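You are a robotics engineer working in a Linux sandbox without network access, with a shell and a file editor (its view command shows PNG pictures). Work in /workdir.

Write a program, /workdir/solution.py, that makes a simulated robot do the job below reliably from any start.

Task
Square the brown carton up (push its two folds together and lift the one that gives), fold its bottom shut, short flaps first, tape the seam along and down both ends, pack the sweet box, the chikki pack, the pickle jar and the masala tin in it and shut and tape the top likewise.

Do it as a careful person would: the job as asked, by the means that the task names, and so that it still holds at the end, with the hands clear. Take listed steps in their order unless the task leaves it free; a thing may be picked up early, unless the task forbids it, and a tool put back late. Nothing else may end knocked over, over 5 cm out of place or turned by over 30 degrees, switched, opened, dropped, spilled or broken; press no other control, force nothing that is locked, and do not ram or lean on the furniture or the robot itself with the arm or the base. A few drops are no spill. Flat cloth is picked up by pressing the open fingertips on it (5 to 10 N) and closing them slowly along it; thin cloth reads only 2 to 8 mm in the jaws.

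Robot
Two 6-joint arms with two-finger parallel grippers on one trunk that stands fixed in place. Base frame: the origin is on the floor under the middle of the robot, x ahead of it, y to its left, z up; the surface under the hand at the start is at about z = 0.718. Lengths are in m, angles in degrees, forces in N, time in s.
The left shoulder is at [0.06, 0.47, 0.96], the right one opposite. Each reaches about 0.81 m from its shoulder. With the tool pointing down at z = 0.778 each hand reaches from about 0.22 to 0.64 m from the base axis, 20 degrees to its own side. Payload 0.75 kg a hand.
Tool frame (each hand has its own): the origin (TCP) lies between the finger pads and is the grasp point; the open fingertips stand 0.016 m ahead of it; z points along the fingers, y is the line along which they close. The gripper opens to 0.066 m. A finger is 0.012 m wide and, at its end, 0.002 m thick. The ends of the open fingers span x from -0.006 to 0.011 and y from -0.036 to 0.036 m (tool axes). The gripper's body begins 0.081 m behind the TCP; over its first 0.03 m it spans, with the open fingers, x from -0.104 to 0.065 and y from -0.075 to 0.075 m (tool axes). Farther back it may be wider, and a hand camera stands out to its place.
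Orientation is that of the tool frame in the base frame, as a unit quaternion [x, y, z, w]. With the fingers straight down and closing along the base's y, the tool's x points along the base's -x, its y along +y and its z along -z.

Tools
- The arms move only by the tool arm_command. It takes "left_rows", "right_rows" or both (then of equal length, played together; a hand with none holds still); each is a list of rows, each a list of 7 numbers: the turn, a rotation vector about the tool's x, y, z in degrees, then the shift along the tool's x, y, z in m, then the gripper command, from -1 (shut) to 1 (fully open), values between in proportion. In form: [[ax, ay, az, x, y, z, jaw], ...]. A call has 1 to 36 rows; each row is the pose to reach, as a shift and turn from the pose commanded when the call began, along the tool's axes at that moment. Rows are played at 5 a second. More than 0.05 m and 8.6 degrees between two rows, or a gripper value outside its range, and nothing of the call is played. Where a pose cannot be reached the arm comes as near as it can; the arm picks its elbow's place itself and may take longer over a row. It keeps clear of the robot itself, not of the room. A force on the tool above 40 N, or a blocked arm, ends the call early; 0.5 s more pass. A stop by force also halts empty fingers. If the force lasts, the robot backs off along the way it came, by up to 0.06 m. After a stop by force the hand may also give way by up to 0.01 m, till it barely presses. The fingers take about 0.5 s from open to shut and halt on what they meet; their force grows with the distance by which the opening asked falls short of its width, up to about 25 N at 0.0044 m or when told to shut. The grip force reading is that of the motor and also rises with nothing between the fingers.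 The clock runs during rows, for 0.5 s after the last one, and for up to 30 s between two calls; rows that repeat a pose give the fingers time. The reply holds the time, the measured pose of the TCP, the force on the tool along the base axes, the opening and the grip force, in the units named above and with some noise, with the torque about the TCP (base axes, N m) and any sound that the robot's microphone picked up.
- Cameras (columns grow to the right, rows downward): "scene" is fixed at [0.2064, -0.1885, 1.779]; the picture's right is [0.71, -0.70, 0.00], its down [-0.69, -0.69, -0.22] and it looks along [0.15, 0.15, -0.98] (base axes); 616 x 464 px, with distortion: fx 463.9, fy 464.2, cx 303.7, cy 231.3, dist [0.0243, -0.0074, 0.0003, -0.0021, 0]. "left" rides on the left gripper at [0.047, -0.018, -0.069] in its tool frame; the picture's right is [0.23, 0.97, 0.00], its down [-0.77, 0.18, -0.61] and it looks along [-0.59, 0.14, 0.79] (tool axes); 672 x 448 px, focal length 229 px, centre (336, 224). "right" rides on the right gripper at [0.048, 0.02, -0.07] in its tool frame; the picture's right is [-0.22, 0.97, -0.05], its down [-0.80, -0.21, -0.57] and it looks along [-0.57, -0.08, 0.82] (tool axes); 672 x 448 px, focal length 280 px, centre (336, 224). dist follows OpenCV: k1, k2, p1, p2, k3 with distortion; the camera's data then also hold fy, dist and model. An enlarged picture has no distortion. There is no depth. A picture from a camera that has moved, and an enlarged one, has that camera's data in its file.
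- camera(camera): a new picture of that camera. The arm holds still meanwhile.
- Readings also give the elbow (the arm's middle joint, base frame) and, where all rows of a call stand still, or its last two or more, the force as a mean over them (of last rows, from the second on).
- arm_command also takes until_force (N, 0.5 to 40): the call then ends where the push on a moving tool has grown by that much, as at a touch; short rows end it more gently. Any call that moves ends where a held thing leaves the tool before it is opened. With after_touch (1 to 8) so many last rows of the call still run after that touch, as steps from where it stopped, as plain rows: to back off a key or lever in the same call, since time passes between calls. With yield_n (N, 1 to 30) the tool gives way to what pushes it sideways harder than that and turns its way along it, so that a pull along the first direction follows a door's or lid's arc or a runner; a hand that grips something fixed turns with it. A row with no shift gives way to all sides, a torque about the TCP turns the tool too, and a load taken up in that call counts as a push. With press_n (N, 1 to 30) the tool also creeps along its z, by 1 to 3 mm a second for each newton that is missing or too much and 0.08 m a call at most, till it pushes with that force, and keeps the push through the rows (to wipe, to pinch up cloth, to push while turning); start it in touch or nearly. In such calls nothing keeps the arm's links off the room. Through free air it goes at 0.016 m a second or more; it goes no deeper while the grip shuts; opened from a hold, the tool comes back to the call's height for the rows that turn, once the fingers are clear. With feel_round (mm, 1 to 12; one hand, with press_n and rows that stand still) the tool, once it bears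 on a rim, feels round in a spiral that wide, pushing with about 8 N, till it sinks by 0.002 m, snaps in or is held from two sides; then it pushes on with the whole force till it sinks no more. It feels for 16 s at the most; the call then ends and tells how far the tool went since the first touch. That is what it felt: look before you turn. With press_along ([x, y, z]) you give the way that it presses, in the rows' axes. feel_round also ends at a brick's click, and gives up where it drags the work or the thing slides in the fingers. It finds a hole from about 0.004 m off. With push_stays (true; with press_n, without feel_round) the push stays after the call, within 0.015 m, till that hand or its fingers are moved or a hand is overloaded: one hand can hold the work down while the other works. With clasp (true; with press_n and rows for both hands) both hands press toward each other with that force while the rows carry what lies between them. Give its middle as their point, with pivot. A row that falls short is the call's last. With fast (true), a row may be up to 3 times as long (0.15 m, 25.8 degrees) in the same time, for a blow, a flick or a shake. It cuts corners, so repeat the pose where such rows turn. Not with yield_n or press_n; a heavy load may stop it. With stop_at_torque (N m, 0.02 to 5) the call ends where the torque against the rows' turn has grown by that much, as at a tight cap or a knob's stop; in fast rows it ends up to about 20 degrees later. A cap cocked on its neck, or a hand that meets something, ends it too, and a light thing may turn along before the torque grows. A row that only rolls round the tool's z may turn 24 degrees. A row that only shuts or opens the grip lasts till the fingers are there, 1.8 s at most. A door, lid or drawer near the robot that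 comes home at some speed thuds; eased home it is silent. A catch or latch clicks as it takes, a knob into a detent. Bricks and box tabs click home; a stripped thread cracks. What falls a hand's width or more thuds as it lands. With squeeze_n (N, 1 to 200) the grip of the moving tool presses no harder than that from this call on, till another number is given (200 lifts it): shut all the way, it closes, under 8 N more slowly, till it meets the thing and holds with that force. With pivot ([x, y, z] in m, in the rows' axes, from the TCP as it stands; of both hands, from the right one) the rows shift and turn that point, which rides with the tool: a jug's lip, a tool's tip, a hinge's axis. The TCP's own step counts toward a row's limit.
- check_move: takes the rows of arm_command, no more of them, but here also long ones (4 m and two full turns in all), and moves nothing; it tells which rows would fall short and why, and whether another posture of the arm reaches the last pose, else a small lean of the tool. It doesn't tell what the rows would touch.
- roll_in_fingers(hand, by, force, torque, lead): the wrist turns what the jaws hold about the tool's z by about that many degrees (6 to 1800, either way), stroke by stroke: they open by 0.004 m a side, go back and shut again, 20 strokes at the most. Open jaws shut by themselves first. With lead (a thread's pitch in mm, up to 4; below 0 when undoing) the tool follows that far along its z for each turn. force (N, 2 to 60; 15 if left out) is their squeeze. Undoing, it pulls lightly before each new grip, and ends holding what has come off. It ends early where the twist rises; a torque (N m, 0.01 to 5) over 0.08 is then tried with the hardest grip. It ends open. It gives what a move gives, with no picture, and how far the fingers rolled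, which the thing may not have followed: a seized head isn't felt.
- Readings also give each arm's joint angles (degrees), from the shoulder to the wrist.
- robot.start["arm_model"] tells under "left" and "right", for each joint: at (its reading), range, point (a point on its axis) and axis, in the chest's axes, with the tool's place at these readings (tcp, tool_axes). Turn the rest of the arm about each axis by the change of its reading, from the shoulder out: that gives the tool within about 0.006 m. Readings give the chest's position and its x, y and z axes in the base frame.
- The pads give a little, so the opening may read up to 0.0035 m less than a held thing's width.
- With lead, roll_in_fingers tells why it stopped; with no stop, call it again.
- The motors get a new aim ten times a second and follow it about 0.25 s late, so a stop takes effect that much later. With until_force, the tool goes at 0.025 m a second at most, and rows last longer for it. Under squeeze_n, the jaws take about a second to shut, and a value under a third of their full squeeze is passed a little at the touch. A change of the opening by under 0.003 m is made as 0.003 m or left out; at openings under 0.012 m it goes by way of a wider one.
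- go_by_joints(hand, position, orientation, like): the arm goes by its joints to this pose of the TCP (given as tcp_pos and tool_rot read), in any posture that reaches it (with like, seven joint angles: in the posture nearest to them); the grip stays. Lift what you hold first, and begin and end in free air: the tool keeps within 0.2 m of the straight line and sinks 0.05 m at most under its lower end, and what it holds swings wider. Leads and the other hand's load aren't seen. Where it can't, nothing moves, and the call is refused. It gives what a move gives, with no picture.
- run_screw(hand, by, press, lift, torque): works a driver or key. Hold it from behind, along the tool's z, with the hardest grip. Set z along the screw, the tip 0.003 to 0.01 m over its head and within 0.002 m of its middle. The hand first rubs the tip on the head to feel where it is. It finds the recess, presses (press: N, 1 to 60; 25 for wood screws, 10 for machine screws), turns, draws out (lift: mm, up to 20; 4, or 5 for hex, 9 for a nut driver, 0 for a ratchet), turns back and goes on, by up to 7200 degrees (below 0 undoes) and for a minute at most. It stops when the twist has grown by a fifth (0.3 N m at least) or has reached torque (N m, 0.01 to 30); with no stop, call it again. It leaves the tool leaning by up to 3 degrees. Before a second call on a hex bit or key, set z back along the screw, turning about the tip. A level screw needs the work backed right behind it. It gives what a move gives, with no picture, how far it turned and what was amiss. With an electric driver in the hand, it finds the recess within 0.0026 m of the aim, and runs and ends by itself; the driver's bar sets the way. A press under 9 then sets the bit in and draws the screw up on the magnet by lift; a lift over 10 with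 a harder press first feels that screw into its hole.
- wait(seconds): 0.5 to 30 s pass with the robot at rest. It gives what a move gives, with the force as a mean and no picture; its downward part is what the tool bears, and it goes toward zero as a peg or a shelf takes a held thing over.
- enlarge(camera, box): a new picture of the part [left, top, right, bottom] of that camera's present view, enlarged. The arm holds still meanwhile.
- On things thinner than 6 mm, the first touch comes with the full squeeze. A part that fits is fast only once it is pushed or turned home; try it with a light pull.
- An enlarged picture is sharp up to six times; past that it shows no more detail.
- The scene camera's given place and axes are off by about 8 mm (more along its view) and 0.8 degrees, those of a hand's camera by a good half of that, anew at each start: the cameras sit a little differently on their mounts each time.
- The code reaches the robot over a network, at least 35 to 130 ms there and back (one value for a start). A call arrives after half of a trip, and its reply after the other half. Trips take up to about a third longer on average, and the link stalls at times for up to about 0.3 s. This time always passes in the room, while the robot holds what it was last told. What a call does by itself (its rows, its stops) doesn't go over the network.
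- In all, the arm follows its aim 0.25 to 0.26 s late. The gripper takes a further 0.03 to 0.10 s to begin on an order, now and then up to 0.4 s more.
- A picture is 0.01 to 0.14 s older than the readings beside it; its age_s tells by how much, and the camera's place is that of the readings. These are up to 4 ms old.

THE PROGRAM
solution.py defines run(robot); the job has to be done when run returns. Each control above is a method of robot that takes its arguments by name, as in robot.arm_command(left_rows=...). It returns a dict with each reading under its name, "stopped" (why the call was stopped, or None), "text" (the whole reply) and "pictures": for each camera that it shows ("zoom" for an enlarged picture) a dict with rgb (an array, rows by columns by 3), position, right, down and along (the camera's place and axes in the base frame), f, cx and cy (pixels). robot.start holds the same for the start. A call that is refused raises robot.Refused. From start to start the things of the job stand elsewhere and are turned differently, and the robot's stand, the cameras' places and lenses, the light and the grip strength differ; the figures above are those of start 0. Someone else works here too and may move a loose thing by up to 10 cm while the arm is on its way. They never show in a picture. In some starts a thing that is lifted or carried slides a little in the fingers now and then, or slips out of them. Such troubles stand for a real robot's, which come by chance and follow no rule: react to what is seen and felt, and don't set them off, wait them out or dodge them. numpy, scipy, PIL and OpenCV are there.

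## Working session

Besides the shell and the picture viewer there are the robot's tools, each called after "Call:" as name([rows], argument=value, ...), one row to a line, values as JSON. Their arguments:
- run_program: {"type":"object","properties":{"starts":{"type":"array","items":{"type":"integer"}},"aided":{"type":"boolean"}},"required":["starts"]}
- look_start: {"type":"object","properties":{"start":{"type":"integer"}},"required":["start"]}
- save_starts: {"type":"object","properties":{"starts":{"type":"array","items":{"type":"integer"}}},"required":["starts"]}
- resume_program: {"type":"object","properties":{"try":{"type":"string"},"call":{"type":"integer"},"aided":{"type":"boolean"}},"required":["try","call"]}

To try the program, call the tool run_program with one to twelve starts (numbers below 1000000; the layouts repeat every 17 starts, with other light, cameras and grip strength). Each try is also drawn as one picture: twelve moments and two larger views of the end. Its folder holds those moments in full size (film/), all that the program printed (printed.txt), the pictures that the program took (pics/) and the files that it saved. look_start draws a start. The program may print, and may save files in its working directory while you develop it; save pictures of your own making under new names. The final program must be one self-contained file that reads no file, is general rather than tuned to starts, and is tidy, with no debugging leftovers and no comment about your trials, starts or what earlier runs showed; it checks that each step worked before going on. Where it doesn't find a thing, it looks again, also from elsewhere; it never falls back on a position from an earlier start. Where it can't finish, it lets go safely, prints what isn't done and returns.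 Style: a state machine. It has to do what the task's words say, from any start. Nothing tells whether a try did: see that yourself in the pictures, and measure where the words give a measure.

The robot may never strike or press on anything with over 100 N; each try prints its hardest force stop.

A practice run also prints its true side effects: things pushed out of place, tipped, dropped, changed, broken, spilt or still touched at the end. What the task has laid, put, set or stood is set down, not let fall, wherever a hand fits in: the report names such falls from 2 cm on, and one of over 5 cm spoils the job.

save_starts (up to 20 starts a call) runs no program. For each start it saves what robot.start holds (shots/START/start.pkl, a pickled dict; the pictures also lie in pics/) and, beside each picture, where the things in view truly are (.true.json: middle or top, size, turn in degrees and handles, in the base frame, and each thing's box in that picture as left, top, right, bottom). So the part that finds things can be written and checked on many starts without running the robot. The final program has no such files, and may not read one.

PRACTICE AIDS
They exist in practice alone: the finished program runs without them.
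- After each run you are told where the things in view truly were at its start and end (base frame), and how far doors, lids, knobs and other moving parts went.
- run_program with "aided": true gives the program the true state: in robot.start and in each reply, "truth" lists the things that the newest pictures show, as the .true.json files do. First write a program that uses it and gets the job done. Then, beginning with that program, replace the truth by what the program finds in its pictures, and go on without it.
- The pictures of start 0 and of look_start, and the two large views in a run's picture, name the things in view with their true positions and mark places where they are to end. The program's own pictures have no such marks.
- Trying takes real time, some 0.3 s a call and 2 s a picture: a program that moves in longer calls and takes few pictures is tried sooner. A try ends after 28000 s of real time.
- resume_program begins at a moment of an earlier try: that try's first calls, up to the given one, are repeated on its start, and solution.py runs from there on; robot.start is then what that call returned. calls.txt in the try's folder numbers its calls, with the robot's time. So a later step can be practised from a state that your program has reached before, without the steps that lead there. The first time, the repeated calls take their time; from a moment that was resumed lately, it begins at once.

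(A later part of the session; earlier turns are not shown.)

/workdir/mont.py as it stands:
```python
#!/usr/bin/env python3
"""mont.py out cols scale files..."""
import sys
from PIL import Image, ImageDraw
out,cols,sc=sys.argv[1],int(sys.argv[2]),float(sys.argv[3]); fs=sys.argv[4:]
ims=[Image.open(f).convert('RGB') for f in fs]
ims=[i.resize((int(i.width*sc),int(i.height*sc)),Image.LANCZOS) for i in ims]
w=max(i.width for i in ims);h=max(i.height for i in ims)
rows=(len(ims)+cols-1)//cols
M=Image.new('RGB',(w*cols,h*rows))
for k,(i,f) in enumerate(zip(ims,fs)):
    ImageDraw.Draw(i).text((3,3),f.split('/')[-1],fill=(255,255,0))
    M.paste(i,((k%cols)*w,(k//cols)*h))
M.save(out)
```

```bash
cd /workdir && cat src/kin.py src/arms.py
```

```text
import math

import cv2
import numpy as np
from scipy import ndimage, optimize
from scipy.spatial.transform import Rotation

HANDS = ('left', 'right')
SIDE = {'left': 1.0, 'right': -1.0}
EX, EY, EZ = np.eye(3)


# ---------------------------------------------------------------- geometry

def vec(*a):
    return np.array(a, float)


def unit(v):
    v = np.asarray(v, float)
    return v / np.linalg.norm(v)


def sind(a):
    return math.sin(math.radians(a))


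def cosd(a):
    return math.cos(math.radians(a))


def wrap(a):
    return (a + 180.0) % 360.0 - 180.0


def heading(v):
    return math.degrees(math.atan2(v[1], v[0]))


def rot(axis, deg):
    return cv2.Rodrigues(unit(axis) * math.radians(deg))[0]


def rotvec(R):
    return Rotation.from_matrix(R).as_rotvec(degrees=True)


def pose(p=(0, 0, 0), R=None):
    T = np.eye(4)
    T[:3, 3] = p
    if R is not None:
        T[:3, :3] = R
    return T


def inv(T):
    return pose(-T[:3, :3].T @ T[:3, 3], T[:3, :3].T)


def apply(T, pts):
    return np.asarray(pts, float) @ T[:3, :3].T + T[:3, 3]


def shifted(T, d):
    return pose(T[:3, 3] + d, T[:3, :3])


def turned(T, point, axis, deg):
    R = rot(axis, deg)
    return pose(point + R @ (T[:3, 3] - point), R @ T[:3, :3])


def axes(z, y):
    """Tool axes with the fingers along z, closing as nearly along y as can be."""
    z = unit(z)
    y = unit(y - z * np.dot(y, z))
    return np.column_stack([np.cross(y, z), y, z])


def placed(R, own, at):
    """The pose with axes R that brings its own point `own` to `at`."""
    return pose(np.asarray(at, float) - R @ np.asarray(own, float), R)


def gap(A, B):
    """Distance and angle between two poses."""
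    return np.linalg.norm(A[:3, 3] - B[:3, 3]), np.linalg.norm(rotvec(A[:3, :3].T @ B[:3, :3]))


def blend(A, B, t):
    r = np.radians(rotvec(A[:3, :3].T @ B[:3, :3])) * t
    return pose(A[:3, 3] * (1 - t) + B[:3, 3] * t, A[:3, :3] @ cv2.Rodrigues(r)[0])


# ---------------------------------------------------------------- kinematics

UPPER_ARM, FOREARM, HAND_LEN, ELBOW_SKEW = 0.30594, 0.3, 0.2, 11.31
JOINT_LO = vec(-175, -104, 2, -175, -105, -175)
JOINT_HI = vec(175, 70, 178, 175, 126, 175)


def shoulder(hand):
    return vec(0.06, 0.47 * SIDE[hand], 0.96)


def forward(hand, q):
    """Tool pose, elbow and wrist for six joint angles."""
    s = SIDE[hand]
    R = rot(EZ, -s * q[0])
    elbow = shoulder(hand) + R @ rot(EY, q[1] + ELBOW_SKEW) @ EZ * UPPER_ARM
    R = R @ rot(EY, q[1] + q[2])
    wrist = elbow + R @ EZ * FOREARM
    R = R @ rot(EZ, -s * q[3]) @ rot(EY, q[4]) @ rot(EZ, -s * q[5])
    return pose(wrist + R @ EZ * HAND_LEN, R), elbow, wrist


def postures(hand, T):
    """The two elbow-up joint solutions for a tool pose (none if it is out of reach)."""
    s = SIDE[hand]
    w = T[:3, 3] - T[:3, 2] * HAND_LEN - shoulder(hand)
    d = np.linalg.norm(w)
    if not 0.05 < d < UPPER_ARM + FOREARM - 1e-4:
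        return []
    lift = math.degrees(math.acos((UPPER_ARM ** 2 + d * d - FOREARM ** 2) / (2 * UPPER_ARM * d)))
    bend = 180 - math.degrees(math.acos((UPPER_ARM ** 2 + FOREARM ** 2 - d * d) / (2 * UPPER_ARM * FOREARM)))
    upper = math.degrees(math.atan2(math.hypot(w[0], w[1]), w[2])) - lift
    M = (rot(EZ, heading(w)) @ rot(EY, upper + bend)).T @ T[:3, :3]
    b = math.degrees(math.acos(max(-1.0, min(1.0, M[2, 2]))))
    a, c = heading(M[:2, 2]), heading((-M[2, 0], M[2, 1]))
    arm = [-s * heading(w), upper - ELBOW_SKEW, bend + ELBOW_SKEW]
    return [vec(*arm, wrap(-s * a), b, wrap(-s * c)), vec(*arm, wrap(180 - s * a), -b, wrap(180 - s * c))]


def slack(q):
    """Degrees to the nearest joint limit."""
    return min((q - JOINT_LO).min(), (JOINT_HI - q).min())


# ---------------------------------------------------------------- the arms

class Trouble(Exception):
    """A step did not go as planned."""


TIP = vec(0.004, 0.0, 0.016)
OPEN = 0.066
STIFFNESS = vec(220, 160, 400, 55, 120, 23)
PLATFORM = (pose((-0.1, 0, 0.81)), vec(0.28, 0.61, 0.025))


def twist(p):
    return pose(p[:3], cv2.Rodrigues(np.radians(p[3:6]))[0])


def hand_balls(width):
    """Balls (x, y, z, radius) that fill the gripper, in the tool's axes."""
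    balls = [(0.054, 0, -0.082, 0.017), (0.03, 0, -0.09, 0.012), (-0.03, 0, -0.1, 0.016), (-0.055, 0, -0.125, 0.018),
             (-0.075, 0, -0.122, 0.026), (-0.097, 0, -0.113, 0.026), (0, 0, -0.125, 0.034), (0, 0, -0.16, 0.034)]
    balls += [(0, y, -0.092, 0.024) for y in (-0.058, -0.03, 0, 0.03, 0.058)]
    finger = [(0.004, 0.001, 0.012, 0.004), (0.004, 0.004, 0.001, 0.008), (0.003, 0.008, -0.013, 0.011),
              (0.01, 0.012, -0.03, 0.011), (-0.007, 0.012, -0.03, 0.011), (0.016, 0.016, -0.053, 0.015), (-0.015, 0.016, -0.055, 0.015)]
    return np.array(balls + [(x, s * (y + width / 2), z, r) for x, y, z, r in finger for s in (1, -1)])


def box_gap(balls, box):
    """The least distance from balls to a box, given as its pose and half sizes."""
    d = np.abs((balls[:, :3] - box[0][:3, 3]) @ box[0][:3, :3]) - box[1]
    return (np.linalg.norm(np.maximum(d, 0), axis=1) + np.minimum(d.max(1), 0) - balls[:, 3]).min()


def ball_gap(a, b):
    return (np.linalg.norm(a[:, None, :3] - b[:, :3], axis=2) - a[:, None, 3] - b[:, 3]).min()


class Arm:
    """One arm: its readings, how it truly stands, and how it answers a command."""

    def __init__(self, hand):
        self.hand = hand
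        self.calibrate(np.zeros(18))
        self.mount = None
        self.jaw = 1.0
        self.way = np.zeros(6)
        self.trim = np.zeros(6)
        self.weight = (0.0, np.zeros(3))
        self.push = (np.zeros(3), TIP)
        self.held = np.zeros((0, 4))
        self.sure = False

    def calibrate(self, p):
        at = pose(shoulder(self.hand))
        self.base, self.zero, self.flange = at @ twist(p[:6]) @ inv(at), p[6:12], twist(p[12:18])

    def read(self, reply):
        h = self.hand
        self.q = np.delete(np.asarray(reply[h + '_joint angles'], float), 2)
        self.reading = pose(reply[h + '_tcp_pos'], Rotation.from_quat(reply[h + '_tool_rot']).as_matrix())
        self.force = np.asarray(reply.get(h + '_mean force', reply[h + '_wrist_force']), float)
        self.width = reply[h + '_grip_width']

    def tool_at(self, q):
        return self.base @ forward(self.hand, q + self.zero)[0] @ self.flange

    @property
    def tool(self):
        """Where the tool truly is."""
        rest = inv(forward(self.hand, self.q)[0]) @ self.reading
        return self.base @ forward(self.hand, self.q + self.zero)[0] @ rest @ self.flange

    @property
    def aim(self):
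        """Where the tool is meant to be."""
        return self.tool_at(self.goal)

    def solutions(self, T):
        found = postures(self.hand, inv(self.base) @ T @ inv(self.flange))
        return [q - self.zero for q in found if slack(q - self.zero) > 1.5 and q[2] > 20]

    def follow(self, poses, q):
        """The joint path through poses from q on, or None where the arm can't keep to it."""
        path = []
        for T in poses:
            found = self.solutions(T)
            if not found:
                return None
            near = min(found, key=lambda s: np.abs(s - q).sum())
            if np.abs(near - q).max() > 45:
                return None
            path.append(q := near)
        return path

    def balls(self, q, width=None):
        T, elbow, wrist = forward(self.hand, q + self.zero)
        own = np.vstack([hand_balls(self.width if width is None else width), self.held])
        links = [(*(elbow + (wrist - elbow) * t), r) for t, r in ((0, 0.055), (0.2, 0.04), (0.4, 0.03), (0.6, 0.035), (0.8, 0.042), (1, 0.042))]
        balls = np.vstack([np.c_[apply(T, own[:, :3]), own[:, 3]], links])
        balls[:, :3] = apply(self.base, balls[:, :3])
        return balls

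    def order(self, q):
        """The pose to command so that the soft, rubbing joints come to q, bearing the load and the push."""
        self.way = np.clip(self.way + (q - self.goal) / 0.15, -1, 1)
        self.trim *= math.exp(-np.abs(q - self.goal).max() / 25)
        self.goal = q
        T, elbow, wrist = forward(self.hand, q)
        top, side = shoulder(self.hand), SIDE[self.hand]
        out = rot(EZ, -side * q[0]) @ EX
        fore = unit(wrist - elbow)
        pitch = np.cross(EZ, out)
        lever = out @ (elbow - top + 0.65 * (wrist - elbow) + 0.06 * T[:3, 2])
        sag = vec(0, 3.7 * lever, 1.0 * out @ (wrist - elbow), 0, 0.2 * out @ T[:3, 2], 0)
        rub = vec(0.14, 0.29 + 2.1 * abs(lever), 0.33, 0.15, 0.25, 0.1)
        joints = zip((-side * EZ, pitch, pitch, -side * fore, rot(fore, -side * q[3]) @ pitch, -side * T[:3, 2]),
                     (top, top, elbow, wrist, wrist, wrist))
        efforts = [(self.weight[0] * EZ, apply(T, self.weight[1])), (self.push[0], apply(T, self.push[1]))]
        torque = np.array([sum(axis @ np.cross(at - point, force) for force, at in efforts) for axis, point in joints])
        return forward(self.hand, q - sag + rub * self.way + self.trim + np.degrees(torque / STIFFNESS))[0]


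class Body:
    """Both arms, moved in true base coordinates."""

    def __init__(self, robot):
        self.robot = robot
        self.arms = {h: Arm(h) for h in HANDS}
        self.table = 0.735
        self.things = {}
        self.take(robot.start)
        for arm in self.arms.values():
            self.guess_command(arm)

    def __getitem__(self, hand):
        return self.arms[hand]

    def take(self, reply):
        self.reply = reply
        for arm in self.arms.values():
            arm.read(reply)

    @staticmethod
    def guess_command(arm):
        arm.goal, arm.way, arm.trim, arm.sure = arm.q, np.zeros(6), np.zeros(6), False
        arm.push = (np.zeros(3), TIP)
        arm.command = arm.order(arm.q)

    def rest(self, seconds=0.5):
        self.take(self.robot.wait(seconds=seconds))

    def play(self, paths, opening=None, **options):
        """Send joint paths of equal length, one row for each posture unless the step is too long."""
        orders = {h: [self[h].command] + [self[h].order(q) for q in path] for h, path in paths.items()}
        rows = {h: [] for h in paths}
        for i in range(len(next(iter(paths.values())))):
            gaps = [gap(o[i], o[i + 1]) for o in orders.values()]
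            n = max(1, *(math.ceil(max(d / 0.048, a / 8.3)) for d, a in gaps))
            for h, o in orders.items():
                rows[h] += [blend(o[i], o[i + 1], (k + 1) / n) for k in range(n)]
        count = len(next(iter(rows.values())))
        size = math.ceil(count / math.ceil(count / 36))
        jaws = {h: np.linspace(self[h].jaw, self[h].jaw if opening is None else 2 * opening / OPEN - 1, count + 1)[1:] for h in rows}
        for first in range(0, count, size):
            args = {}
            for h in rows:
                steps = [inv(self[h].command) @ T for T in rows[h][first:first + size]]
                args[h + '_rows'] = [np.r_[rotvec(D[:3, :3]), D[:3, 3], jaw].tolist() for D, jaw in zip(steps, jaws[h][first:])]
                self[h].jaw = args[h + '_rows'][-1][6]
            self.take(self.robot.arm_command(**args, **options))
            for h in rows:
                self[h].command = rows[h][first:first + size][-1]
            if self.reply['stopped']:
                for h in rows:
                    self.guess_command(self[h])
                    self[h].command = self[h].reading
                raise Trouble('a move was stopped: ' + str(self.reply['stopped']))

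    def move(self, left=None, right=None, speed=0.08, spin=30.0, settle=0.0, **options):
        """Straight moves through the given poses, both hands in step."""
        ways = {h: [p] if isinstance(p, np.ndarray) else list(p) for h, p in zip(HANDS, (left, right)) if p is not None}
        legs = max(map(len, ways.values()))
        ways = {h: [self[h].aim] + w + w[-1:] * (legs - len(w)) for h, w in ways.items()}
        poses = {h: [] for h in ways}
        for i in range(legs):
            n = max(1, *(math.ceil(5 * max(d / speed, a / spin) - 0.2) for d, a in (gap(w[i], w[i + 1]) for w in ways.values())))
            for h, w in ways.items():
                poses[h] += [blend(w[i], w[i + 1], (k + 1) / n) for k in range(n)]
        paths = {h: self[h].follow(p, self[h].goal) for h, p in poses.items()}
        for h, path in paths.items():
            if path is None:
                raise Trouble(f'the {h} hand cannot reach along its path')
        self.play(paths, **options)
        if settle:
            self.settle(*ways, within=settle)

    def settle(self, *hands, within=0.0015):
        """In free air, trim the command until the hands are where they are meant to be."""
        for _ in range(3):
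            off = [h for h in hands if gap(self[h].tool, self[h].aim)[0] > within]
            if not off:
                break
            for h in off:
                arm = self[h]
                path = arm.follow([arm.tool], arm.q)
                miss = arm.goal - (path[0] if path and abs(arm.q[4]) > 10 else arm.q)
                arm.way = np.where(np.abs(miss) > 0.12, np.sign(miss), arm.way)
                arm.trim = np.clip(arm.trim + 0.8 * miss * (np.abs(miss) > 0.12), -2, 2)
            self.play({h: [self[h].goal] * 2 for h in off})

    def grip(self, hand, opening, squeeze=200):
        arm = self[hand]
        arm.jaw = 2 * opening / OPEN - 1
        self.play({hand: [arm.goal] * (3 if squeeze == 200 else 7)}, squeeze_n=squeeze)
        return arm.width

    def press(self, hand, force, at=TIP, rows=3):
        """Lean on what the tool's point `at` touches with about this force, until told otherwise."""
        arm = self[hand]
        arm.push = (np.asarray(force, float), np.asarray(at, float))
        self.play({hand: [arm.goal] * rows})

    def room(self, hand, q, width=None, skip=()):
        """The least distance between the arm in posture q and everything else."""
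        balls = self[hand].balls(q, width)
        other = self[HANDS[hand == 'left']]
        gaps = [box_gap(balls, box) for name, box in self.things.items() if name not in skip]
        gaps.append(box_gap(balls, PLATFORM) - 0.005)
        if 'table' not in skip:
            gaps.append((balls[:, 2] - balls[:, 3]).min() - self.table)
        if 'arm' not in skip:
            gaps.append(ball_gap(balls, other.balls(other.goal)) - 0.01)
        return min(gaps)

    def route(self, hand, goal, margin=0.03):
        """Postures between which the arm can swing freely, from where it is to the goal."""
        start = self[hand].goal
        ends = [(q, min(self.room(hand, q), margin) - 0.003) for q in (start, goal)]

        def free(a, b):
            n = math.ceil(np.abs((b - a) * (1, 1, 1, 0.4, 0.5, 0.4)).max() / 2.5)
            for k in sorted(range(1, n + 1), key=lambda k: -(k & -k)):
                q = a + (b - a) * k / n
                if self.room(hand, q) < min(margin, *(room + 0.0008 * np.abs(q - end).max() for end, room in ends)):
                    return False
            return True

        if free(start, goal):
            return [start, goal]
        rng = np.random.default_rng(0)
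        reached = ([[start]], [[goal]])
        for attempt in range(900):
            side = attempt % 2
            way = reached[side][rng.integers(len(reached[side])) if attempt > 60 else 0]
            toward = (goal, start)[side] - way[-1]
            q = way[-1] + toward * rng.uniform(0, 0.7) + rng.normal(0, 1, 6) * vec(10, 8, 10, 15, 15, 15) * min(0.3 + attempt / 80, 2.5)
            q[1] -= rng.uniform(0, 25)
            q = np.clip(q, np.maximum(JOINT_LO + 5, vec(-60, -45, 25, -175, -175, -175)), np.minimum(JOINT_HI - 5, vec(95, 65, 150, 175, 175, 175)))
            if not free(way[-1], q):
                continue
            reached[side].append(way + [q])
            for rest in sorted(reached[1 - side], key=lambda w: np.abs(w[-1] - q).sum())[:3]:
                if free(q, rest[-1]):
                    whole = (way + [q] + rest[::-1])[::1 - 2 * side]
                    short = [0]
                    while short[-1] < len(whole) - 1:
                        i = short[-1]
                        short.append(next(j for j in range(len(whole) - 1, i, -1) if j == i + 1 or free(whole[i], whole[j])))
                    return [whole[i] for i in short]
        raise Trouble(f'no free way for the {hand} arm')

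    def posture_for(self, hand, poses):
        """The joint path through these poses that suits the arm best, or None."""
        arm = self[hand]
        fine = [poses[0]]
        for A, B in zip(poses, poses[1:]):
            d, a = gap(A, B)
            n = max(1, math.ceil(max(d / 0.02, a / 8)))
            fine += [blend(A, B, (k + 1) / n) for k in range(n)]
        paths = [p for p in (arm.follow(fine, q) for q in arm.solutions(poses[0])) if p]
        return min(paths, key=lambda p: np.abs(p[0] - arm.goal).sum() + 2 * abs(p[0][3]), default=None)

    def travel(self, hand, target, then=()):
        """Go round everything to a pose, in a posture from which the poses in `then` can follow; or to a posture."""
        arm = self[hand]
        if target.ndim == 2:
            path = self.posture_for(hand, [target, *then])
            if path is None:
                raise Trouble(f'the {hand} hand cannot reach its work')
            target = path[0]
        if not arm.sure and self.room(hand, arm.goal) > 0.02:
            T = arm.order(arm.goal)
            self.take(self.robot.go_by_joints(hand=hand, position=T[:3, 3].tolist(), like=np.insert(arm.goal, 2, 0).tolist(),
                                              orientation=Rotation.from_matrix(T[:3, :3]).as_quat().tolist()))
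            arm.command, arm.sure = T, True
        stops = self.route(hand, target)
        pace = 0.6 if len(arm.held) else 1.0
        path = []
        for a, b in zip(stops, stops[1:]):
            probes = [forward(hand, a + (b - a) * k / 6)[0] for k in range(7)]
            worst = max(max(d / 0.044, t / 7.8) for d, t in map(gap, probes, probes[1:]))
            n = max(1, math.ceil(max(6 * worst, np.abs(b - a).max() / 10) / pace))
            path += [a + (b - a) * k / n for k in [0.4, *range(1, n), n - 0.3, n]]
        self.play({hand: path + path[-1:]})
        if np.abs(arm.q - arm.goal).max() > 12 or gap(arm.tool, arm.aim)[0] > 0.025:
            self.guess_command(arm)
            raise Trouble(f'the {hand} arm did not arrive')
```

```bash
cd /workdir && cat src/dev.py && cat exp/e28.py && cat show.sh mk.py
```

```text
import pickle, traceback, time
np.set_printoptions(precision=4, suppress=True, linewidth=200)
_LOG = []
_CALLS = []


def log(*a):
    _LOG.append(f'[{len(_CALLS)+CALL0}] ' + ' '.join(str(x) for x in a))


class Spy:
    def __init__(self, robot):
        self._r = robot
        self.start = robot.start
        self.Refused = robot.Refused
        self.truth = {t['name']: t for t in robot.start.get('truth', [])}

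    def __getattr__(self, name):
        f = getattr(self._r, name)

        def g(**kw):
            try:
                r = f(**kw)
            except self.Refused as e:
                _CALLS.append((name, kw, {'refused': str(e)}))
                log('REFUSED', name, e)
                raise
            rec = {k: v for k, v in r.items() if k != 'pictures'}
            rec['pictures'] = {c: {k: v for k, v in p.items() if k != 'rgb'} for c, p in r.get('pictures', {}).items()}
            _CALLS.append((name, kw, rec))
            self.fresh = set()
            for line in r['text'].split('\n'):
                if name in ('arm_command', 'wait', 'go_by_joints') and not line.startswith(('time_s', 'left_', 'right_', 'chest', 'left joints allow', 'right joints allow', 'pictures')):
                    log('TEXT', line)
            for t in r.get('truth', []):
                self.truth[t['name']] = t
                self.fresh.add(t['name'])
            return r
        return g

    def angles(self):
        return ' '.join(''.join(w[0] for w in n.split()[2:]).upper() + f"={t['now']:.0f}" + ('' if n in self.fresh else '?')
                        for n, t in sorted(self.truth.items()) if abs(t.get('now', 0)) > 1.5 and 'back wall' not in n and 'right wall' not in n)

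    def thing(self, n):
        t = self.truth.get(n)
        return None if t is None else f"{n}{'' if n in self.fresh else '?'} c={t['centre']} yaw={t['yaw']} tilt={t['tilt']} z={t['foot_top_z']}"


def rep(A, h, tag=''):
    T, C = A.tool(h), A.cmd[h]
    log(tag, h[0].upper(), 'p', T[:3, 3].round(3), 'err', ((T[:3, 3] - C[:3, 3]) * 1000).round(1), rotvec(T[:3, :3] @ C[:3, :3].T).round(1),
        'F', A.force(h), 'w', A.width(h), A.last[h + '_grasp_force'])


_MARKS = {}


def mark(name, state):
    _MARKS[name] = (len(_CALLS) + CALL0, pickle.dumps(state))
    log('MARK', name)


def run(robot):
    spy = Spy(robot)
    try:
        main(spy)
    except Exception:
        log(traceback.format_exc())
        print(traceback.format_exc()[-150:])
    finally:
        open('log.txt', 'w').write('\n'.join(_LOG) + '\n')
        pickle.dump(_CALLS, open('calls.pkl', 'wb'))
        pickle.dump(_MARKS, open('marks.pkl', 'wb'))


def box_at(robot, X, half):
    p = SCENE; d = np.asarray(X) - p['position']; z = d @ p['along']
    u = p['cx'] + p['f'] * (d @ p['right']) / z; v = p['cy'] + p['f'] * (d @ p['down']) / z; h = half * p['f'] / z; w = h * 616 / 464
    u = min(max(u, w), 616 - w); v = min(max(v, h), 464 - h)
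    return [int(u - w), int(v - h), int(u + w), int(v + h)]


SCENE = None


def snap(robot, X, half=0.2):
    global SCENE
    if SCENE is None:
        SCENE = robot.start.get('pictures', {}).get('scene') or robot.camera(camera='scene')['pictures']['scene']
    return robot.enlarge(camera='scene', box=box_at(robot, X, half))


def rp(B, h, tag=''):
    a = B[h]; T, C = a.tool, a.aim
    log(tag, h[0].upper(), 'tip', (apply(T, TIP) - EZ * B.table).round(3), 'err', ((T[:3, 3] - C[:3, 3]) * 1000).round(1),
        rotvec(T[:3, :3] @ C[:3, :3].T).round(1), 'F', a.force.round(0), 'w', a.width, 'q', a.q.round(0).astype(int))


def truth_boxes(robot, B, extra=None):
    for n, t in {**(extra or {}), **robot.truth}.items():
        if 'foot_top_z' in t and n != 'brown carton':
            B.things[n] = (pose(t['centre'], rot(EZ, t['yaw'])), np.array(t['size']) / 2)


def dev_body(robot, cal):
    if STATE is not None:
        B, tr, ex = pickle.loads(STATE)
        B2 = Body.__new__(Body); B2.__dict__.update(B); B2.robot = robot
        for h in HANDS:
            a = Arm.__new__(Arm); a.__dict__.update(B2.arms[h]); B2.arms[h] = a
        robot.truth = {**tr, **robot.truth}; robot.fresh = set()
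        return B2, ex
    B = Body(robot)
    for h in HANDS:
        B[h].calibrate(np.array(cal[h][0])); B[h].mount = np.array(cal[h][1])
    B.table = cal['carton'][3]
    truth_boxes(robot, B, cal['truth'])
    return B, None


def dmark(name, B, ex=None):
    B.rest()
    d = {k: v for k, v in B.__dict__.items() if k not in ('robot', 'reply')}
    d['arms'] = {h: a.__dict__ for h, a in B.arms.items()}
    mark(name, (d, B.robot.truth, ex))


def lean(d, el):
    return axes(d * cosd(el) - EZ * sind(el), np.cross(EZ, d))


def lw(robot):
    return max((robot.truth[n]['now'] for n in ('brown carton left wall', 'brown carton right wall') if n in robot.fresh), default=-1)


CO = vec(-0.001, 0, 0.016)


def true_walls(robot):
    """name -> (middle, inward normal) of a standing carton, from the truth"""
    tr = robot.truth
    P = {k: np.array(tr[n]['centre']) for k, n in dict(F='brown carton', B='brown carton back wall', L='brown carton left wall', R='brown carton right wall').items()}
    c = sum(P.values()) / 4
    out = {}
    for k, along in (('F', P['R'] - P['L']), ('B', P['R'] - P['L']), ('L', P['B'] - P['F']), ('R', P['B'] - P['F'])):
        n = unit(np.cross(EZ, along)); n *= np.sign(n @ (c - P[k]))
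        out[k] = (P[k] + EZ * (LONG_RIM if k in 'FB' else SHORT_RIM), n)
    return c, out


def hand_parts(width, cam=(0.05, 0.0, -0.069)):
    P = {}
    for s, nm in ((1, '+'), (-1, '-')):
        tip = block((-0.0011, 0.0093), (0, 0.002), (0.016,)); mid = block((-0.0165, 0.0204), (0.004, 0.0224), (-0.034,)); root = block((-0.028, 0.028), (0.007, 0.0265), (-0.057, -0.075))
        P['tip' + nm] = (np.vstack([tip, mid]) + (0, width / 2, 0)) * (1, s, 1)
        P['root' + nm] = (np.vstack([root, mid]) + (0, width / 2, 0)) * (1, s, 1)
    P['rail'] = block((-0.038, 0.032), (-0.075, 0.075), (-0.078, -0.105))
    P['d405'] = block((-0.055, -0.115), (-0.022, 0.022), (-0.095, -0.14))
    P['cube'] = block((-0.006, 0.019), (-0.014, 0.014), (-0.003, -0.024)) + cam
    P['body'] = block((-0.025, 0.025), (-0.03, 0.03), (-0.105, -0.23))
    return P


def hull_dist(A, B):
    D = (A[:, None] - B).reshape(-1, 3)
    w = optimize.nnls(np.vstack([D.T, np.full(len(D), 10.0)]), vec(0, 0, 0, 10.0))[0]
    return np.linalg.norm(w @ D / w.sum())


def near(A, B, limit=0.012):
    out = []
    for a, pa in A.items():
        for b, pb in B.items():
            if np.maximum(pa.min(0) - pb.max(0), pb.min(0) - pa.max(0)).max() < limit and (d := hull_dist(pa, pb)) < limit:
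                out.append(f'{a}/{b}:{d*1000:.0f}')
    return ' '.join(out)


def at(T, parts):
    return {k: apply(T, p) for k, p in parts.items()}


def box_parts(up=(0, 0, 0, 0), down=(0, 0, 0, 0)):
    """in the rim frame; order left, far, right, near"""
    names = [p + s for p in ('w', 'f', 'leg') for s in 'LFRN']
    return {n: p - EZ * LONG_RIM for n, p in zip(names, carton_parts(90, up, down))}


def true_rim(robot, near_yaw):
    tr = robot.truth
    f = tr['brown carton']; c = np.array(tr['brown carton inside top']['centre']) if 'brown carton inside top' in tr else true_walls(robot)[0]
    yaw = near_yaw + (f['yaw'] - near_yaw + 90) % 180 - 90
    return pose((c[0], c[1], f['centre'][2] + LONG_RIM), rot(EZ, yaw))


def stat(B, t):
    r = B.robot
    log(t, r.angles(), r.thing('brown carton')[12:-16], [((B[h].tool - B[h].aim)[:3, 3] * 1000).round().astype(int).tolist() for h in HANDS])


ROLLER=vec(0.1055,-0.061,0.029)
def work(at,head,pitch):
    t=rot(EZ,head)@EX; l=np.cross(EZ,t)
    R=rot(l,-pitch)@np.column_stack([-(EZ+t)/2**.5,(EZ-t)/2**.5,l])
    return placed(R,ROLLER,at)


def gun_in_hand(B,H):
    g=B.robot.truth['red tape gun']; T=inv(B['right'].tool@inv(H))
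    log('gun', 'red tape gun' in B.robot.fresh, ((apply(T,g['centre'])-(-0.0365,-0.0087,0.029))*1000).round(),(apply(T,g['handles'][0])*1000).round(),g['yaw'],g['tilt'],B['right'].width)


def true_hold(B,H):
    g=B.robot.truth['red tape gun']; T=B['right'].tool; P=pose((-0.069,-0.024,0.018))
    def G(p): return T@inv(H)@P@twist(p)@inv(P)
    def f(p):
        M=G(p)
        return np.r_[(apply(M,(-0.0365,-0.0087,0.029))-g['centre'])/0.0007,(apply(M,(-0.13,-0.0245,0.029))-g['handles'][0])/0.0007,
            (math.degrees(math.acos(M[2,2]))-g['tilt'])/0.4,wrap(heading(M[:3,0])-g['yaw'])*math.hypot(*M[:2,0])/0.4,p[:3]/0.003,p[3]/1,p[4]/10,p[5]/3]
    r=optimize.least_squares(f,np.zeros(6)); log('hold',(r.x*(1e3,1e3,1e3,1,1,1)).round(1),round(r.cost,1),g['tilt'])
    return inv(G(r.x))@T
#parts kin vis arms dev devcal
def main(robot):
    cal=CAL[2]; B,(K,H,G)=dev_body(robot,cal); zt=B.table
    def W(x,z,pitch,*_): return K@work(vec(x/1000,0,z/1000),180,pitch)@H
    def L(y,z,el,*_): return K@placed(lean(-EY,el)@rot(EZ,180),CO,(-0.03,y/1000,z/1000))
    def go(*a,speed=0.03):
        B['right'].push=(K[:3,:3]@vec(a[3],0,a[4]),apply(inv(H),ROLLER))
        B.move(right=W(*a),speed=speed,spin=20); r=B['right']
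        log(a,(apply(inv(K)@r.tool@inv(H),ROLLER)*1000).round(),robot.truth['red tape gun']['tilt'],robot.angles().split('LBF')[0],robot.thing('brown carton')[12:-24])
    go(150,10,25,0,0); go(140,-45,38,0,0)
    if robot.fresh: H=true_hold(B,H)
    for a in [(135,-45,38,0,0),(126,-45,38,-5,0),(126,-25,38,-5,0),(126,0,35,-5,0),(122,10,30,-3,-3),(112,14,22,0,-6),(80,14,20,0,-6),(45,14,20,0,-6)]: go(*a)
    B['left'].push=(0*EZ,TIP); B.move(left=[L(-5,15,25),L(50,15,30)],speed=0.04); stat(B,'lifted')
    B['left'].push=(-10*EZ,TIP); B.move(left=L(50,2,35),speed=0.03); stat(B,'pressed')
    if robot.fresh: H=true_hold(B,H)
    for a in [(0,14,10,0,-6),(-50,14,0,0,-6),(-108,14,-10,0,-6),(-122,10,-25,3,-3),(-126,-2,-40,5,0),(-126,-25,-40,5,0),(-126,-55,-40,5,0)]: go(*a)
    robot.camera(camera='left'); dmark('end',B,(K,H,G))
    for a in [(-126,-55,-25,5,0),(-126,-55,-15,5,0),(-126,-55,-5,4,0),(-126,-55,5,3,0),(-130,-55,15,3,0),(-135,-60,25,0,0),(-150,-60,25,0,0),(-150,60,15,0,0)]: go(*a)
    snap(robot,K[:3,3]); dmark('cut',B,(K,H,G))
#!/bin/bash
# show.sh cols scale [skip]: log + montage of the last run
cd /workdir; d=$(ls -d runs/* | sort -t/ -k2 -n | tail -1); echo $d; date +%T; cat $d/log.txt | grep -v -e '^  ' | cut -c1-200
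rm -f tmp/a.png; f=$(ls $d/pics/*.png 2>/dev/null | sort -t/ -k4 -n | grep -v -e /000_ -e "${NOSCENE:-_scene}" | tail -n +${3:-1}); [ -n "$f" ] && ./mont.py tmp/a.png ${1:-4} ${2:-0.6} $f
true
#!/usr/bin/env python3
"""mk.py exp.py [run mark] : build solution.py from parts"""
import sys,pickle,glob,re
exp=open(sys.argv[1]).read()
m=re.match(r'#parts (.*)',exp)
parts=m.group(1).split() if m else ['kin','arms0','dev']
src=''.join(open(f'src/{p}.py').read() for p in parts)
call0,state=0,None
if len(sys.argv)>2:
    d=glob.glob(f'runs/{int(sys.argv[2]):03d}_*')[0]
    call0,state=pickle.load(open(d+'/marks.pkl','rb'))[sys.argv[3]]
    print('resume',d,'call',call0)
src+=f'\nCALL0={call0}\nSTATE={state!r}\n'+exp
open('solution.py','w').write(src)
compile(src,'solution.py','exec')
```

```bash
cd /workdir && ./show.sh 2 1 && ls runs/048_start2 runs/048_start2/pics runs/048_start2/film && cat src/vis.py && cat dry.py dv.py
```

```text
runs/048_start2
11:01:44
[184] (150, 10, 25, 0, 0) [149.  -3.   9.] 88 BBF=89 BTF=11? FBF=90   c=[0.364, -0.143, 0.843] yaw=-16.0 
[185] (140, -45, 38, 0, 0) [139.  -2. -45.] 89 BBF=89 BTF=11? FBF=90   c=[0.364, -0.143, 0.843] yaw=-16.0 
[185] hold [-0.2 -1.4 -1.4  0.3 -1.2  0.2] 0.7 89
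[186] (135, -45, 38, 0, 0) [134.  -0. -50.] 90 BBF=89 BTF=11? FBF=90   c=[0.364, -0.142, 0.843] yaw=-16.0 
[187] (126, -45, 38, -5, 0) [122.  -0. -49.] 90 BBF=89 BTF=11? FBF=90   c=[0.364, -0.142, 0.843] yaw=-16.0 
[188] (126, -25, 38, -5, 0) [121.  -2. -31.] 89 BBF=89 BTF=11? FBF=90   c=[0.364, -0.142, 0.843] yaw=-16.0 
[189] (126, 0, 35, -5, 0) [121.  -1.  -7.] 90 BBF=89 BTF=11? FBF=90   c=[0.364, -0.142, 0.843] yaw=-16.0 
[190] (122, 10, 30, -3, -3) [120.  -2.  -1.] 89 BBF=89 BTF=11? FBF=90   c=[0.364, -0.142, 0.843] yaw=-16.0 
[191] (112, 14, 22, 0, -6) [121. -11.  -3.] 88 BBF=89 BTF=11? FBF=90   c=[0.364, -0.142, 0.843] yaw=-16.0 
[192] TEXT heard: rip
[192] (80, 14, 20, 0, -6) [82. -3.  8.] 89 BBF=90 BTF=11? FBF=90   c=[0.364, -0.142, 0.843] yaw=-16.0 
[193] TEXT heard: rip
[193] (45, 14, 20, 0, -6) [47. -2.  8.] 90 BBF=90 BTF=11? FBF=90   c=[0.364, -0.142, 0.843] yaw=-16.0 
[194] lifted BBF=90 BTF=11? FBF=90 LBF=98 LW=87 RBF=98  c=[0.364, -0.143, 0.843] yaw=-16.0 tilt=90  [[0, 0, 1], [1, 0, -6]]
[195] pressed BBF=90 BTF=11? FBF=90 LBF=98 LW=87 RBF=98  c=[0.364, -0.144, 0.843] yaw=-16.0 tilt=90  [[1, 0, -3], [1, 0, -6]]
[195] hold [ 1.2 -0.6 -0.1 -0.2 -0.3  5.7] 2.1 89
[196] TEXT heard: rip, rip
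[196] (0, 14, 10, 0, -6) [ 2. -1. 12.] 89 BBF=90 BTF=11? FBF=90   c=[0.364, -0.143, 0.843] yaw=-16.0 
[197] TEXT heard: rip, rip, rip
[197] (-50, 14, 0, 0, -6) [-48.  -0.  12.] 90 BBF=90 BTF=11? FBF=90   c=[0.364, -0.143, 0.843] yaw=-16.0 
[198] TEXT heard: rip, rip
[198] (-108, 14, -10, 0, -6) [-106.   -3.   11.] 89 BBF=90 BTF=11? FBF=90   c=[0.364, -0.143, 0.843] yaw=-16.0 
[199] (-122, 10, -25, 3, -3) [-121.   -7.    1.] 89 BBF=90 BTF=11? FBF=90   c=[0.365, -0.143, 0.843] yaw=-16.0 
[200] (-126, -2, -40, 5, 0) [-119.   -5.   -3.] 89 BBF=90 BTF=11? FBF=90   c=[0.365, -0.143, 0.843] yaw=-16.0 
[201] (-126, -25, -40, 5, 0) [-120.   -5.  -25.] 89 BBF=90 BTF=11? FBF=90   c=[0.365, -0.143, 0.843] yaw=-16.0 
[202] (-126, -55, -40, 5, 0) [-119.   -5.  -54.] 89 BBF=90 BTF=11? FBF=90   c=[0.365, -0.143, 0.843] yaw=-16.0 
[204] MARK end
[205] (-126, -55, -25, 5, 0) [-118.   -4.  -56.] 89 BBF=90 BTF=11? FBF=90   c=[0.365, -0.143, 0.843] yaw=-16.0 
[206] (-126, -55, -15, 5, 0) [-117.   -3.  -55.] 89 BBF=90 BTF=11? FBF=90   c=[0.365, -0.143, 0.843] yaw=-16.0 
[207] (-126, -55, -5, 4, 0) [-118.   -2.  -54.] 89 BBF=90 BTF=11? FBF=90   c=[0.365, -0.143, 0.843] yaw=-16.0 
[208] (-126, -55, 5, 3, 0) [-118.   -3.  -57.] 89 BBF=90 BTF=11? FBF=90   c=[0.365, -0.143, 0.843] yaw=-16.0 
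[209] (-130, -55, 15, 3, 0) [-127.   -1.  -55.] 89 BBF=90 BTF=11? FBF=90   c=[0.365, -0.143, 0.843] yaw=-16.0 
[210] (-135, -60, 25, 0, 0) [-143.    3.  -56.] 90 BBF=90 BTF=11? FBF=90   c=[0.365, -0.143, 0.843] yaw=-16.0 
[211] (-150, -60, 25, 0, 0) [-151.    1.  -56.] 89 BBF=90 BTF=11? FBF=90   c=[0.365, -0.143, 0.843] yaw=-16.0 
[212] (-150, 60, 15, 0, 0) [-152.   -0.   59.] 89 BBF=90 BTF=11? FBF=90   c=[0.365, -0.143, 0.843] yaw=-16.0 
[215] MARK cut
runs/048_start2:
calls.pkl
calls.txt
film
film.png
log.txt
marks.pkl
pics
printed.txt
solution.py

runs/048_start2/film:
00_363s.png
01_363s.png
02_382s.png
03_382s.png
04_382s.png
05_402s.png
06_402s.png
07_422s.png
08_422s.png
09_422s.png
10_423s.png
11_423s.png

runs/048_start2/pics:
252_left.json
252_left.png
262_scene.json
262_scene.png
263_zoom.json
263_zoom.png


# ---------------------------------------------------------------- shapes

LONG, WIDE, BOARD, FLAP = 0.22, 0.15, 0.0037, 0.0755
LONG_RIM, SHORT_RIM = 0.0557, 0.0518


def block(xs, ys, zs):
    return np.array([(x, y, z) for x in xs for y in ys for z in zs], float)


def drum(radius, zs, centre=(0.0, 0.0), n=28):
    a = np.arange(n) * 2 * math.pi / n
    ring = np.c_[np.cos(a), np.sin(a)] * radius + centre
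    return np.vstack([np.c_[ring, np.full(n, z)] for z in zs])


def carton_parts(opening=90.0, top=(0, 0, 0, 0), bottom=(0, 0, 0, 0)):
    """The four walls, four top flaps and four bottom flaps, as corner sets.

    The frame is that of the squared carton: origin in its middle, x along the seam, z to the top.
    The order is +y, +x, -y, -x; the +y wall stays put as the opening angle changes."""
    rise = vec(cosd(opening), -sind(opening), 0) * WIDE
    a, b = vec(-LONG / 2, WIDE / 2, 0), vec(LONG / 2, WIDE / 2, 0)
    folds = [a, b, b + rise, a + rise, a]
    walls, tops, bottoms = [], [], []
    for i in range(4):
        along = unit(folds[i + 1] - folds[i])
        T = pose((folds[i] + folds[i + 1]) / 2, np.column_stack([along, (-along[1], along[0], 0), EZ]))
        half, rim = ((LONG / 2, LONG_RIM), (WIDE / 2, SHORT_RIM))[i % 2]
        walls.append(apply(T, block((-half, half), (0, BOARD), (-rim, rim))))
        leaf = block((0.003 - half, half - 0.003), (-BOARD / 2, BOARD / 2), (0, FLAP))
        for out, angle, up in ((tops, top[i], 1), (bottoms, bottom[i], -1)):
            out.append(apply(T, (leaf @ rot(EX, angle).T + (0, BOARD / 2, rim)) * (1, 1, up)))
    return walls + tops + bottoms


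def lying(x, y, yaw, table):
    """The carton's frame when its +y wall lies on the table with its middle at x, y."""
    return pose((x, y, table + BOARD + WIDE / 2), rot(EZ, yaw) @ rot(EX, -90))


# ---------------------------------------------------------------- pictures

class View:
    """A picture with its camera."""

    def __init__(self, picture):
        self.rgb = np.asarray(picture['rgb']).astype(np.float32)
        self.focal = vec(picture['f'], picture.get('fy', picture['f']))
        self.centre = vec(picture['cx'], picture['cy']) - 0.5
        self.dist = picture.get('dist')
        u, _, vt = np.linalg.svd(np.column_stack([picture[k] for k in ('right', 'down', 'along')]))
        self.given = pose(picture['position'], u @ vt)
        self.pose = self.given
        self.white = np.zeros(2)
        self.hidden = np.zeros(self.rgb.shape[:2], np.uint8)
        logs = np.log(cv2.GaussianBlur(self.rgb, (0, 0), 0.8) + 4.0)
        self.tint = logs[..., :2] - logs[..., 1:]

    def project(self, pts, camera=None):
        c = apply(inv(self.pose if camera is None else camera), pts)
        xy = c[..., :2] / np.maximum(c[..., 2:], 0.004)
        if self.dist is not None:
            k1, k2, p1, p2, k3 = self.dist
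            x, y = xy[..., 0], xy[..., 1]
            r = np.minimum(x * x + y * y, 2.0)
            g = 1 + r * (k1 + r * (k2 + r * k3))
            xy = np.stack([x * g + 2 * p1 * x * y + p2 * (r + 2 * x * x),
                           y * g + p1 * (r + 2 * y * y) + 2 * p2 * x * y], -1)
        return xy * self.focal + self.centre

    def rays(self, px):
        xy = (np.asarray(px, float).reshape(-1, 2) - self.centre) / self.focal
        if self.dist is not None:
            xy = cv2.undistortPoints(xy[:, None], np.eye(3), np.asarray(self.dist, float))[:, 0]
        return np.c_[xy, np.ones(len(xy))] @ self.pose[:3, :3].T

    def on_level(self, px, z):
        d, o = self.rays(px), self.pose[:3, 3]
        return o + d * ((z - o[2]) / d[:, 2:])


def sample(image, px, outside=0.0):
    px = np.clip(px, -3e4, 3e4).astype(np.float32)
    return cv2.remap(image, px[..., 0], px[..., 1], cv2.INTER_LINEAR, borderMode=cv2.BORDER_CONSTANT, borderValue=outside)


def outline(view, parts, spacing=5.0):
    """Points on the outline of convex parts: the two corners they lie between, how far along, pixel and normal."""
    h, w = view.hidden.shape
    back = inv(view.pose)
    hulls, found, first = [], [], 0
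    for k, part in enumerate(parts):
        depth = apply(back, part)[:, 2]
        px = view.project(part)
        ring = cv2.convexHull(px.astype(np.float32), returnPoints=False)[:, 0]
        side = px[np.roll(ring, -1)] - px[ring]
        length = np.linalg.norm(side, axis=1) + 1e-9
        normal = np.c_[side[:, 1], -side[:, 0]] / length[:, None]
        hulls.append((normal, (normal * px[ring]).sum(1)))
        for i, j, n, size in zip(ring, np.roll(ring, -1), normal, length):
            count = min(int(size / spacing + 0.6), 150)
            if count and min(depth[i], depth[j]) > 0.004:
                s = (np.arange(count) + 0.5) / count
                t = s * depth[i] / (s * depth[i] + (1 - s) * depth[j])
                found.append(np.c_[np.full((count, 3), (k, first + i, first + j)), t, np.tile(n, (count, 1))])
        first += len(part)
    if not found:
        return np.zeros((0, 2), int), np.zeros((0, 1)), np.zeros((0, 2)), np.zeros((0, 2))
    found = np.vstack(found)
    ends, t, normal = found[:, 1:3].astype(int), found[:, 3:4], found[:, 4:]
    corners = np.vstack(parts)
    px = view.project(corners[ends[:, 0]] * (1 - t) + corners[ends[:, 1]] * t)
    keep = (px > 3).all(1) & (px < (w - 4, h - 4)).all(1)
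    for k, (n, c) in enumerate(hulls):
        for out in (0.3, 4.0):
            keep &= (found[:, 0] == k) | (((px + out * normal) @ n.T - c).max(1) > 0)
    return ends[keep], t[keep], px[keep], normal[keep]


def find_edges(view, member, px, normal, reach):
    """Along each normal, the place where the thing's colour ends, and whether there is one."""
    band = 4
    steps = np.arange(-reach - band - 1, reach + band + 2)
    line = px[:, None] + steps[None, :, None] * normal[:, None]
    total = np.cumsum(sample(member, line), 1)
    at = np.arange(band + 1, len(steps) - band - 1)
    drop = (total[:, at - 1] - total[:, at - 1 - band] - total[:, at + band] + total[:, at]) / band
    blocked = ndimage.maximum_filter1d(sample(view.hidden, line, 1), 2 * band + 1, axis=1)[:, at] > 0
    drop[blocked] = 0
    best = np.argmax(drop * (1 - 0.3 * (steps[at] / reach) ** 2), 1)
    rows = np.arange(len(px))
    fine = steps[at][best][:, None] + np.arange(-3.5, 3.6, 0.5)
    colour = sample(view.rgb, px[:, None] + fine[..., None] * normal[:, None])
    change = np.linalg.norm(colour[:, 2:] - colour[:, :-2], axis=2)
    change = np.maximum(change - 0.6 * change.max(1, keepdims=True), 0) + 1e-6
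    offset = (fine[:, 1:-1] * change).sum(1) / change.sum(1)
    return px + offset[:, None] * normal, drop[rows, best] > 0.35, ~blocked[:, reach]


def fit_outline(model, start, spread, sights, reaches=(24, 12, 6, 4)):
    """Fit a shape's parameters to its outline in some pictures.

    model(p) gives the convex parts and each picture's camera pose; sights pairs views with colour maps.
    Returns the parameters, the share of the visible outline that fits, and the edges that were found."""
    start, spread = np.asarray(start, float), np.asarray(spread, float)
    x = np.zeros(len(start))
    for reach in reaches:
        parts, cameras = model(start + x * spread)
        edges, seen = [], 0
        for (view, member), camera in zip(sights, cameras):
            view.pose = camera
            ends, t, px, normal = outline(view, parts)
            if len(px):
                px, good, open_to_view = find_edges(view, member, px, normal, reach)
                seen += (good | open_to_view).sum()
                ends, t, px, normal = ends[good], t[good], px[good], normal[good]
            edges.append((ends, t, px, normal))
        if sum(len(e[1]) for e in edges) < 8:
            return start, 0.0, edges

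        def misses(x):
            parts, cameras = model(start + x * spread)
            c = np.vstack(parts)
            return np.concatenate([((view.project(c[ends[:, 0]] * (1 - t) + c[ends[:, 1]] * t, camera) - px) * normal).sum(1)
                                   for (view, _), camera, (ends, t, px, normal) in zip(sights, cameras, edges)])

        x, miss = solve(misses, x, max(0.8, reach / 5))
    return start + x * spread, float((np.abs(miss) < 2.0).sum() / max(seen, 1)), edges


def solve(misses, x, scale, rounds=3):
    """Robust least squares of misses(x) / scale, with a unit prior on x."""
    for _ in range(rounds):
        r = misses(x)
        J = np.column_stack([(misses(x + 1e-3 * e) - r) / 1e-3 for e in np.eye(len(x))])
        step = np.zeros(len(x))
        for soft in (4, 2, 1, 1):
            weight = 0.25 / (scale ** 2 + ((r + J @ step) / soft) ** 2)
            step = np.linalg.solve(J.T @ (J * weight[:, None]) + np.eye(len(x)), -J.T @ (weight * r) - x)
        x = x + step
    return x, misses(x)


def ramp(x, lo, hi):
    return np.clip((x - lo) / (hi - lo), 0, 1).astype(np.float32)


def card_map(view):
    a, b = np.moveaxis(view.tint - view.white, 2, 0)
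    return ramp(a + b, 0.2, 0.45) * ramp(b, 0.05, 0.15) * ramp(a, 0.04, 0.12)
#!/usr/bin/env python3
"""offline access to the current solution.py's definitions, with a Body that moves nothing"""
import pickle
exec(open('/workdir/solution.py').read())
class _Fake:
    Refused=Exception
    start=pickle.load(open('/workdir/shots/2/start.pkl','rb'))
def body():
    B=Body(_Fake()); B.table=0.718
    return B
def reach(hand,T):
    return round(float(np.linalg.norm(T[:3,3]-T[:3,2]*0.2-shoulder(hand))),3)
def why(hand,poses):
    for T in poses: print(reach(hand,T),[q.round(0).astype(int).tolist() for q in postures(hand,T)])
if __file__.endswith('dry.py'):
    import sys
    def _play(self,paths,**o):
        for h,p in paths.items():
            a=self[h]; a.goal=a.q=p[-1]; a.reading=forward(h,p[-1])[0]; a.width=(a.jaw+1)/2*OPEN; a.sure=True
            s=min(slack(q) for q in p); e=min(q[2] for q in p); pl=min(box_gap(a.balls(q),PLATFORM) for q in p)
            if s<8 or e<32 or pl<0.01: print('  tight',h,'slack',round(s),'elbow',round(e),'platform',round(pl,3),'after',_LOG[-1][:40] if _LOG else '')
    Body.play=_play; Body.rest=lambda s,t=0:None
    _pf=Body.posture_for
    def pf(self,hand,poses):
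        r=_pf(self,hand,poses)
        if r is None: print('UNREACHABLE',hand); why(hand,poses)
        self[hand].sure=True
        return r
    Body.posture_for=pf
    _Fake.camera=lambda s,**k:_Fake.start; _Fake.enlarge=lambda s,**k:_Fake.start
    spy=Spy(_Fake()); spy.truth={} if STATE else spy.truth; spy.fresh=set()
    try: main(spy); print('dry ok')
    except Exception: print(traceback.format_exc()[-700:]); print(_LOG[-2:])
    if len(sys.argv)>1: print('\n'.join(_LOG))
import sys,json,glob,pickle,os
sys.path.insert(0,'/workdir/src')
from kin import *
exec(open('/workdir/src/vis.py').read())
from PIL import Image
np.set_printoptions(precision=4,suppress=True,linewidth=200)
def rundir(n=None):
    if isinstance(n,tuple): return glob.glob(f'/workdir/runs/{n[0]:03d}_*start{n[1]}')[0]
    return sorted(glob.glob('/workdir/runs/*'),key=lambda s:int(os.path.basename(s).split('_')[0]))[-1] if n is None else glob.glob(f'/workdir/runs/{n:03d}_*')[0]
def loadpic(f):
    f=f.rsplit('.',1)[0]
    p={k:(np.array(v) if isinstance(v,list) else v) for k,v in json.load(open(f+'.json')).items()}
    p['rgb']=np.array(Image.open(f+'.png').convert('RGB')); return p
def campose(p):
    R=np.column_stack([p['right'],p['down'],p['along']]);U,_,V=np.linalg.svd(R)
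    return pose(p['position'],U@V)
def proj(p,X,C=None):
    c=apply(inv(campose(p) if C is None else C),X); x=c[...,0]/c[...,2]; y=c[...,1]/c[...,2]
    if 'dist' in p:
        k1,k2,p1,p2,k3=p['dist']; r=x*x+y*y; g=1+k1*r+k2*r*r+k3*r**3
        x,y=x*g+2*p1*x*y+p2*(r+2*x*x),y*g+p1*(r+2*y*y)+2*p2*x*y
    return np.stack([p['cx']+p['f']*x,p['cy']+p.get('fy',p['f'])*y],-1)
def back(p,uv,z):
    C=campose(p); d=C[:3,:3]@vec((uv[0]-p['cx'])/p['f'],(uv[1]-p['cy'])/p['f'],1)
    return C[:3,3]+d*(z-C[2,3])/d[2]
def ortho(p,o,ex,ey,xr,yr,res=0.0005,grid=0.01,gamma=1.0):
    xs=np.arange(xr[0],xr[1],res); ys=np.arange(yr[1],yr[0],-res)
    X=o+xs[None,:,None]*ex+ys[:,None,None]*ey
    uv=proj(p,X).astype(np.float32)
    im=cv2.remap(p['rgb'],uv[...,0],uv[...,1],cv2.INTER_CUBIC)
    im=(255*(im/255.)**gamma).astype(np.uint8)
    if grid:
        ov=im.copy()
        for k in range(int(np.ceil(xr[0]/grid)),int(xr[1]/grid)+1):
            c=int(round((k*grid-xr[0])/res)); cv2.line(ov,(c,0),(c,im.shape[0]),(255,255,0) if k%5==0 else (0,255,255),1)
        for k in range(int(np.ceil(yr[0]/grid)),int(yr[1]/grid)+1):
            c=int(round((yr[1]-k*grid)/res)); cv2.line(ov,(0,c),(im.shape[1],c),(255,255,0) if k%5==0 else (0,255,255),1)
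        im=cv2.addWeighted(im,0.75,ov,0.25,0)
        for k in range(int(np.ceil(xr[0]/grid)),int(xr[1]/grid)+1):
            if k%5==0: cv2.putText(im,f'{k*grid*1000:.0f}',(int((k*grid-xr[0])/res)+2,12),0,0.4,(255,255,0))
        for k in range(int(np.ceil(yr[0]/grid)),int(yr[1]/grid)+1):
            if k%5==0: cv2.putText(im,f'{k*grid*1000:.0f}',(2,int((yr[1]-k*grid)/res)-2),0,0.4,(255,255,0))
    return im
def save(ims,f='/workdir/tmp/a.png',cols=None):
    if isinstance(ims,np.ndarray): ims=[ims]
    cols=cols or len(ims); w=max(i.shape[1] for i in ims); h=max(i.shape[0] for i in ims)
    M=np.zeros((h*((len(ims)+cols-1)//cols),w*cols,3),np.uint8)
    for k,i in enumerate(ims): M[k//cols*h:k//cols*h+i.shape[0],k%cols*w:k%cols*w+i.shape[1]]=i if i.ndim==3 else i[...,None]
    Image.fromarray(M).save(f)
def pics(n=None,kind=''):
    return sorted(glob.glob(rundir(n)+f'/pics/*{kind}.png'),key=lambda s:int(os.path.basename(s).split('_')[0]))
def calls(n=None): return pickle.load(open(rundir(n)+'/calls.pkl','rb'))
def toolof(r,h): return pose(r[h+'_tcp_pos'],Rotation.from_quat(r[h+'_tool_rot']).as_matrix())

def overlay(view,parts,edges=None,col=(0,255,0)):
    im=np.clip(view.rgb,0,255).astype(np.uint8).copy()
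    for p in outline(view,parts,2)[2]: im[int(round(p[1])),int(round(p[0]))]=col
    if edges is not None:
        for p in edges[2]:
            cv2.circle(im,(int(round(p[0])),int(round(p[1]))),1,(255,0,255),-1)
    return im
def alltruth(s):
    T={}
    for c in ['scene','left','right']:
        for t in json.load(open(f'/workdir/shots/{s}/pics/000_{c}.true.json'))['things']: T[t['name']]=t
    return T
```

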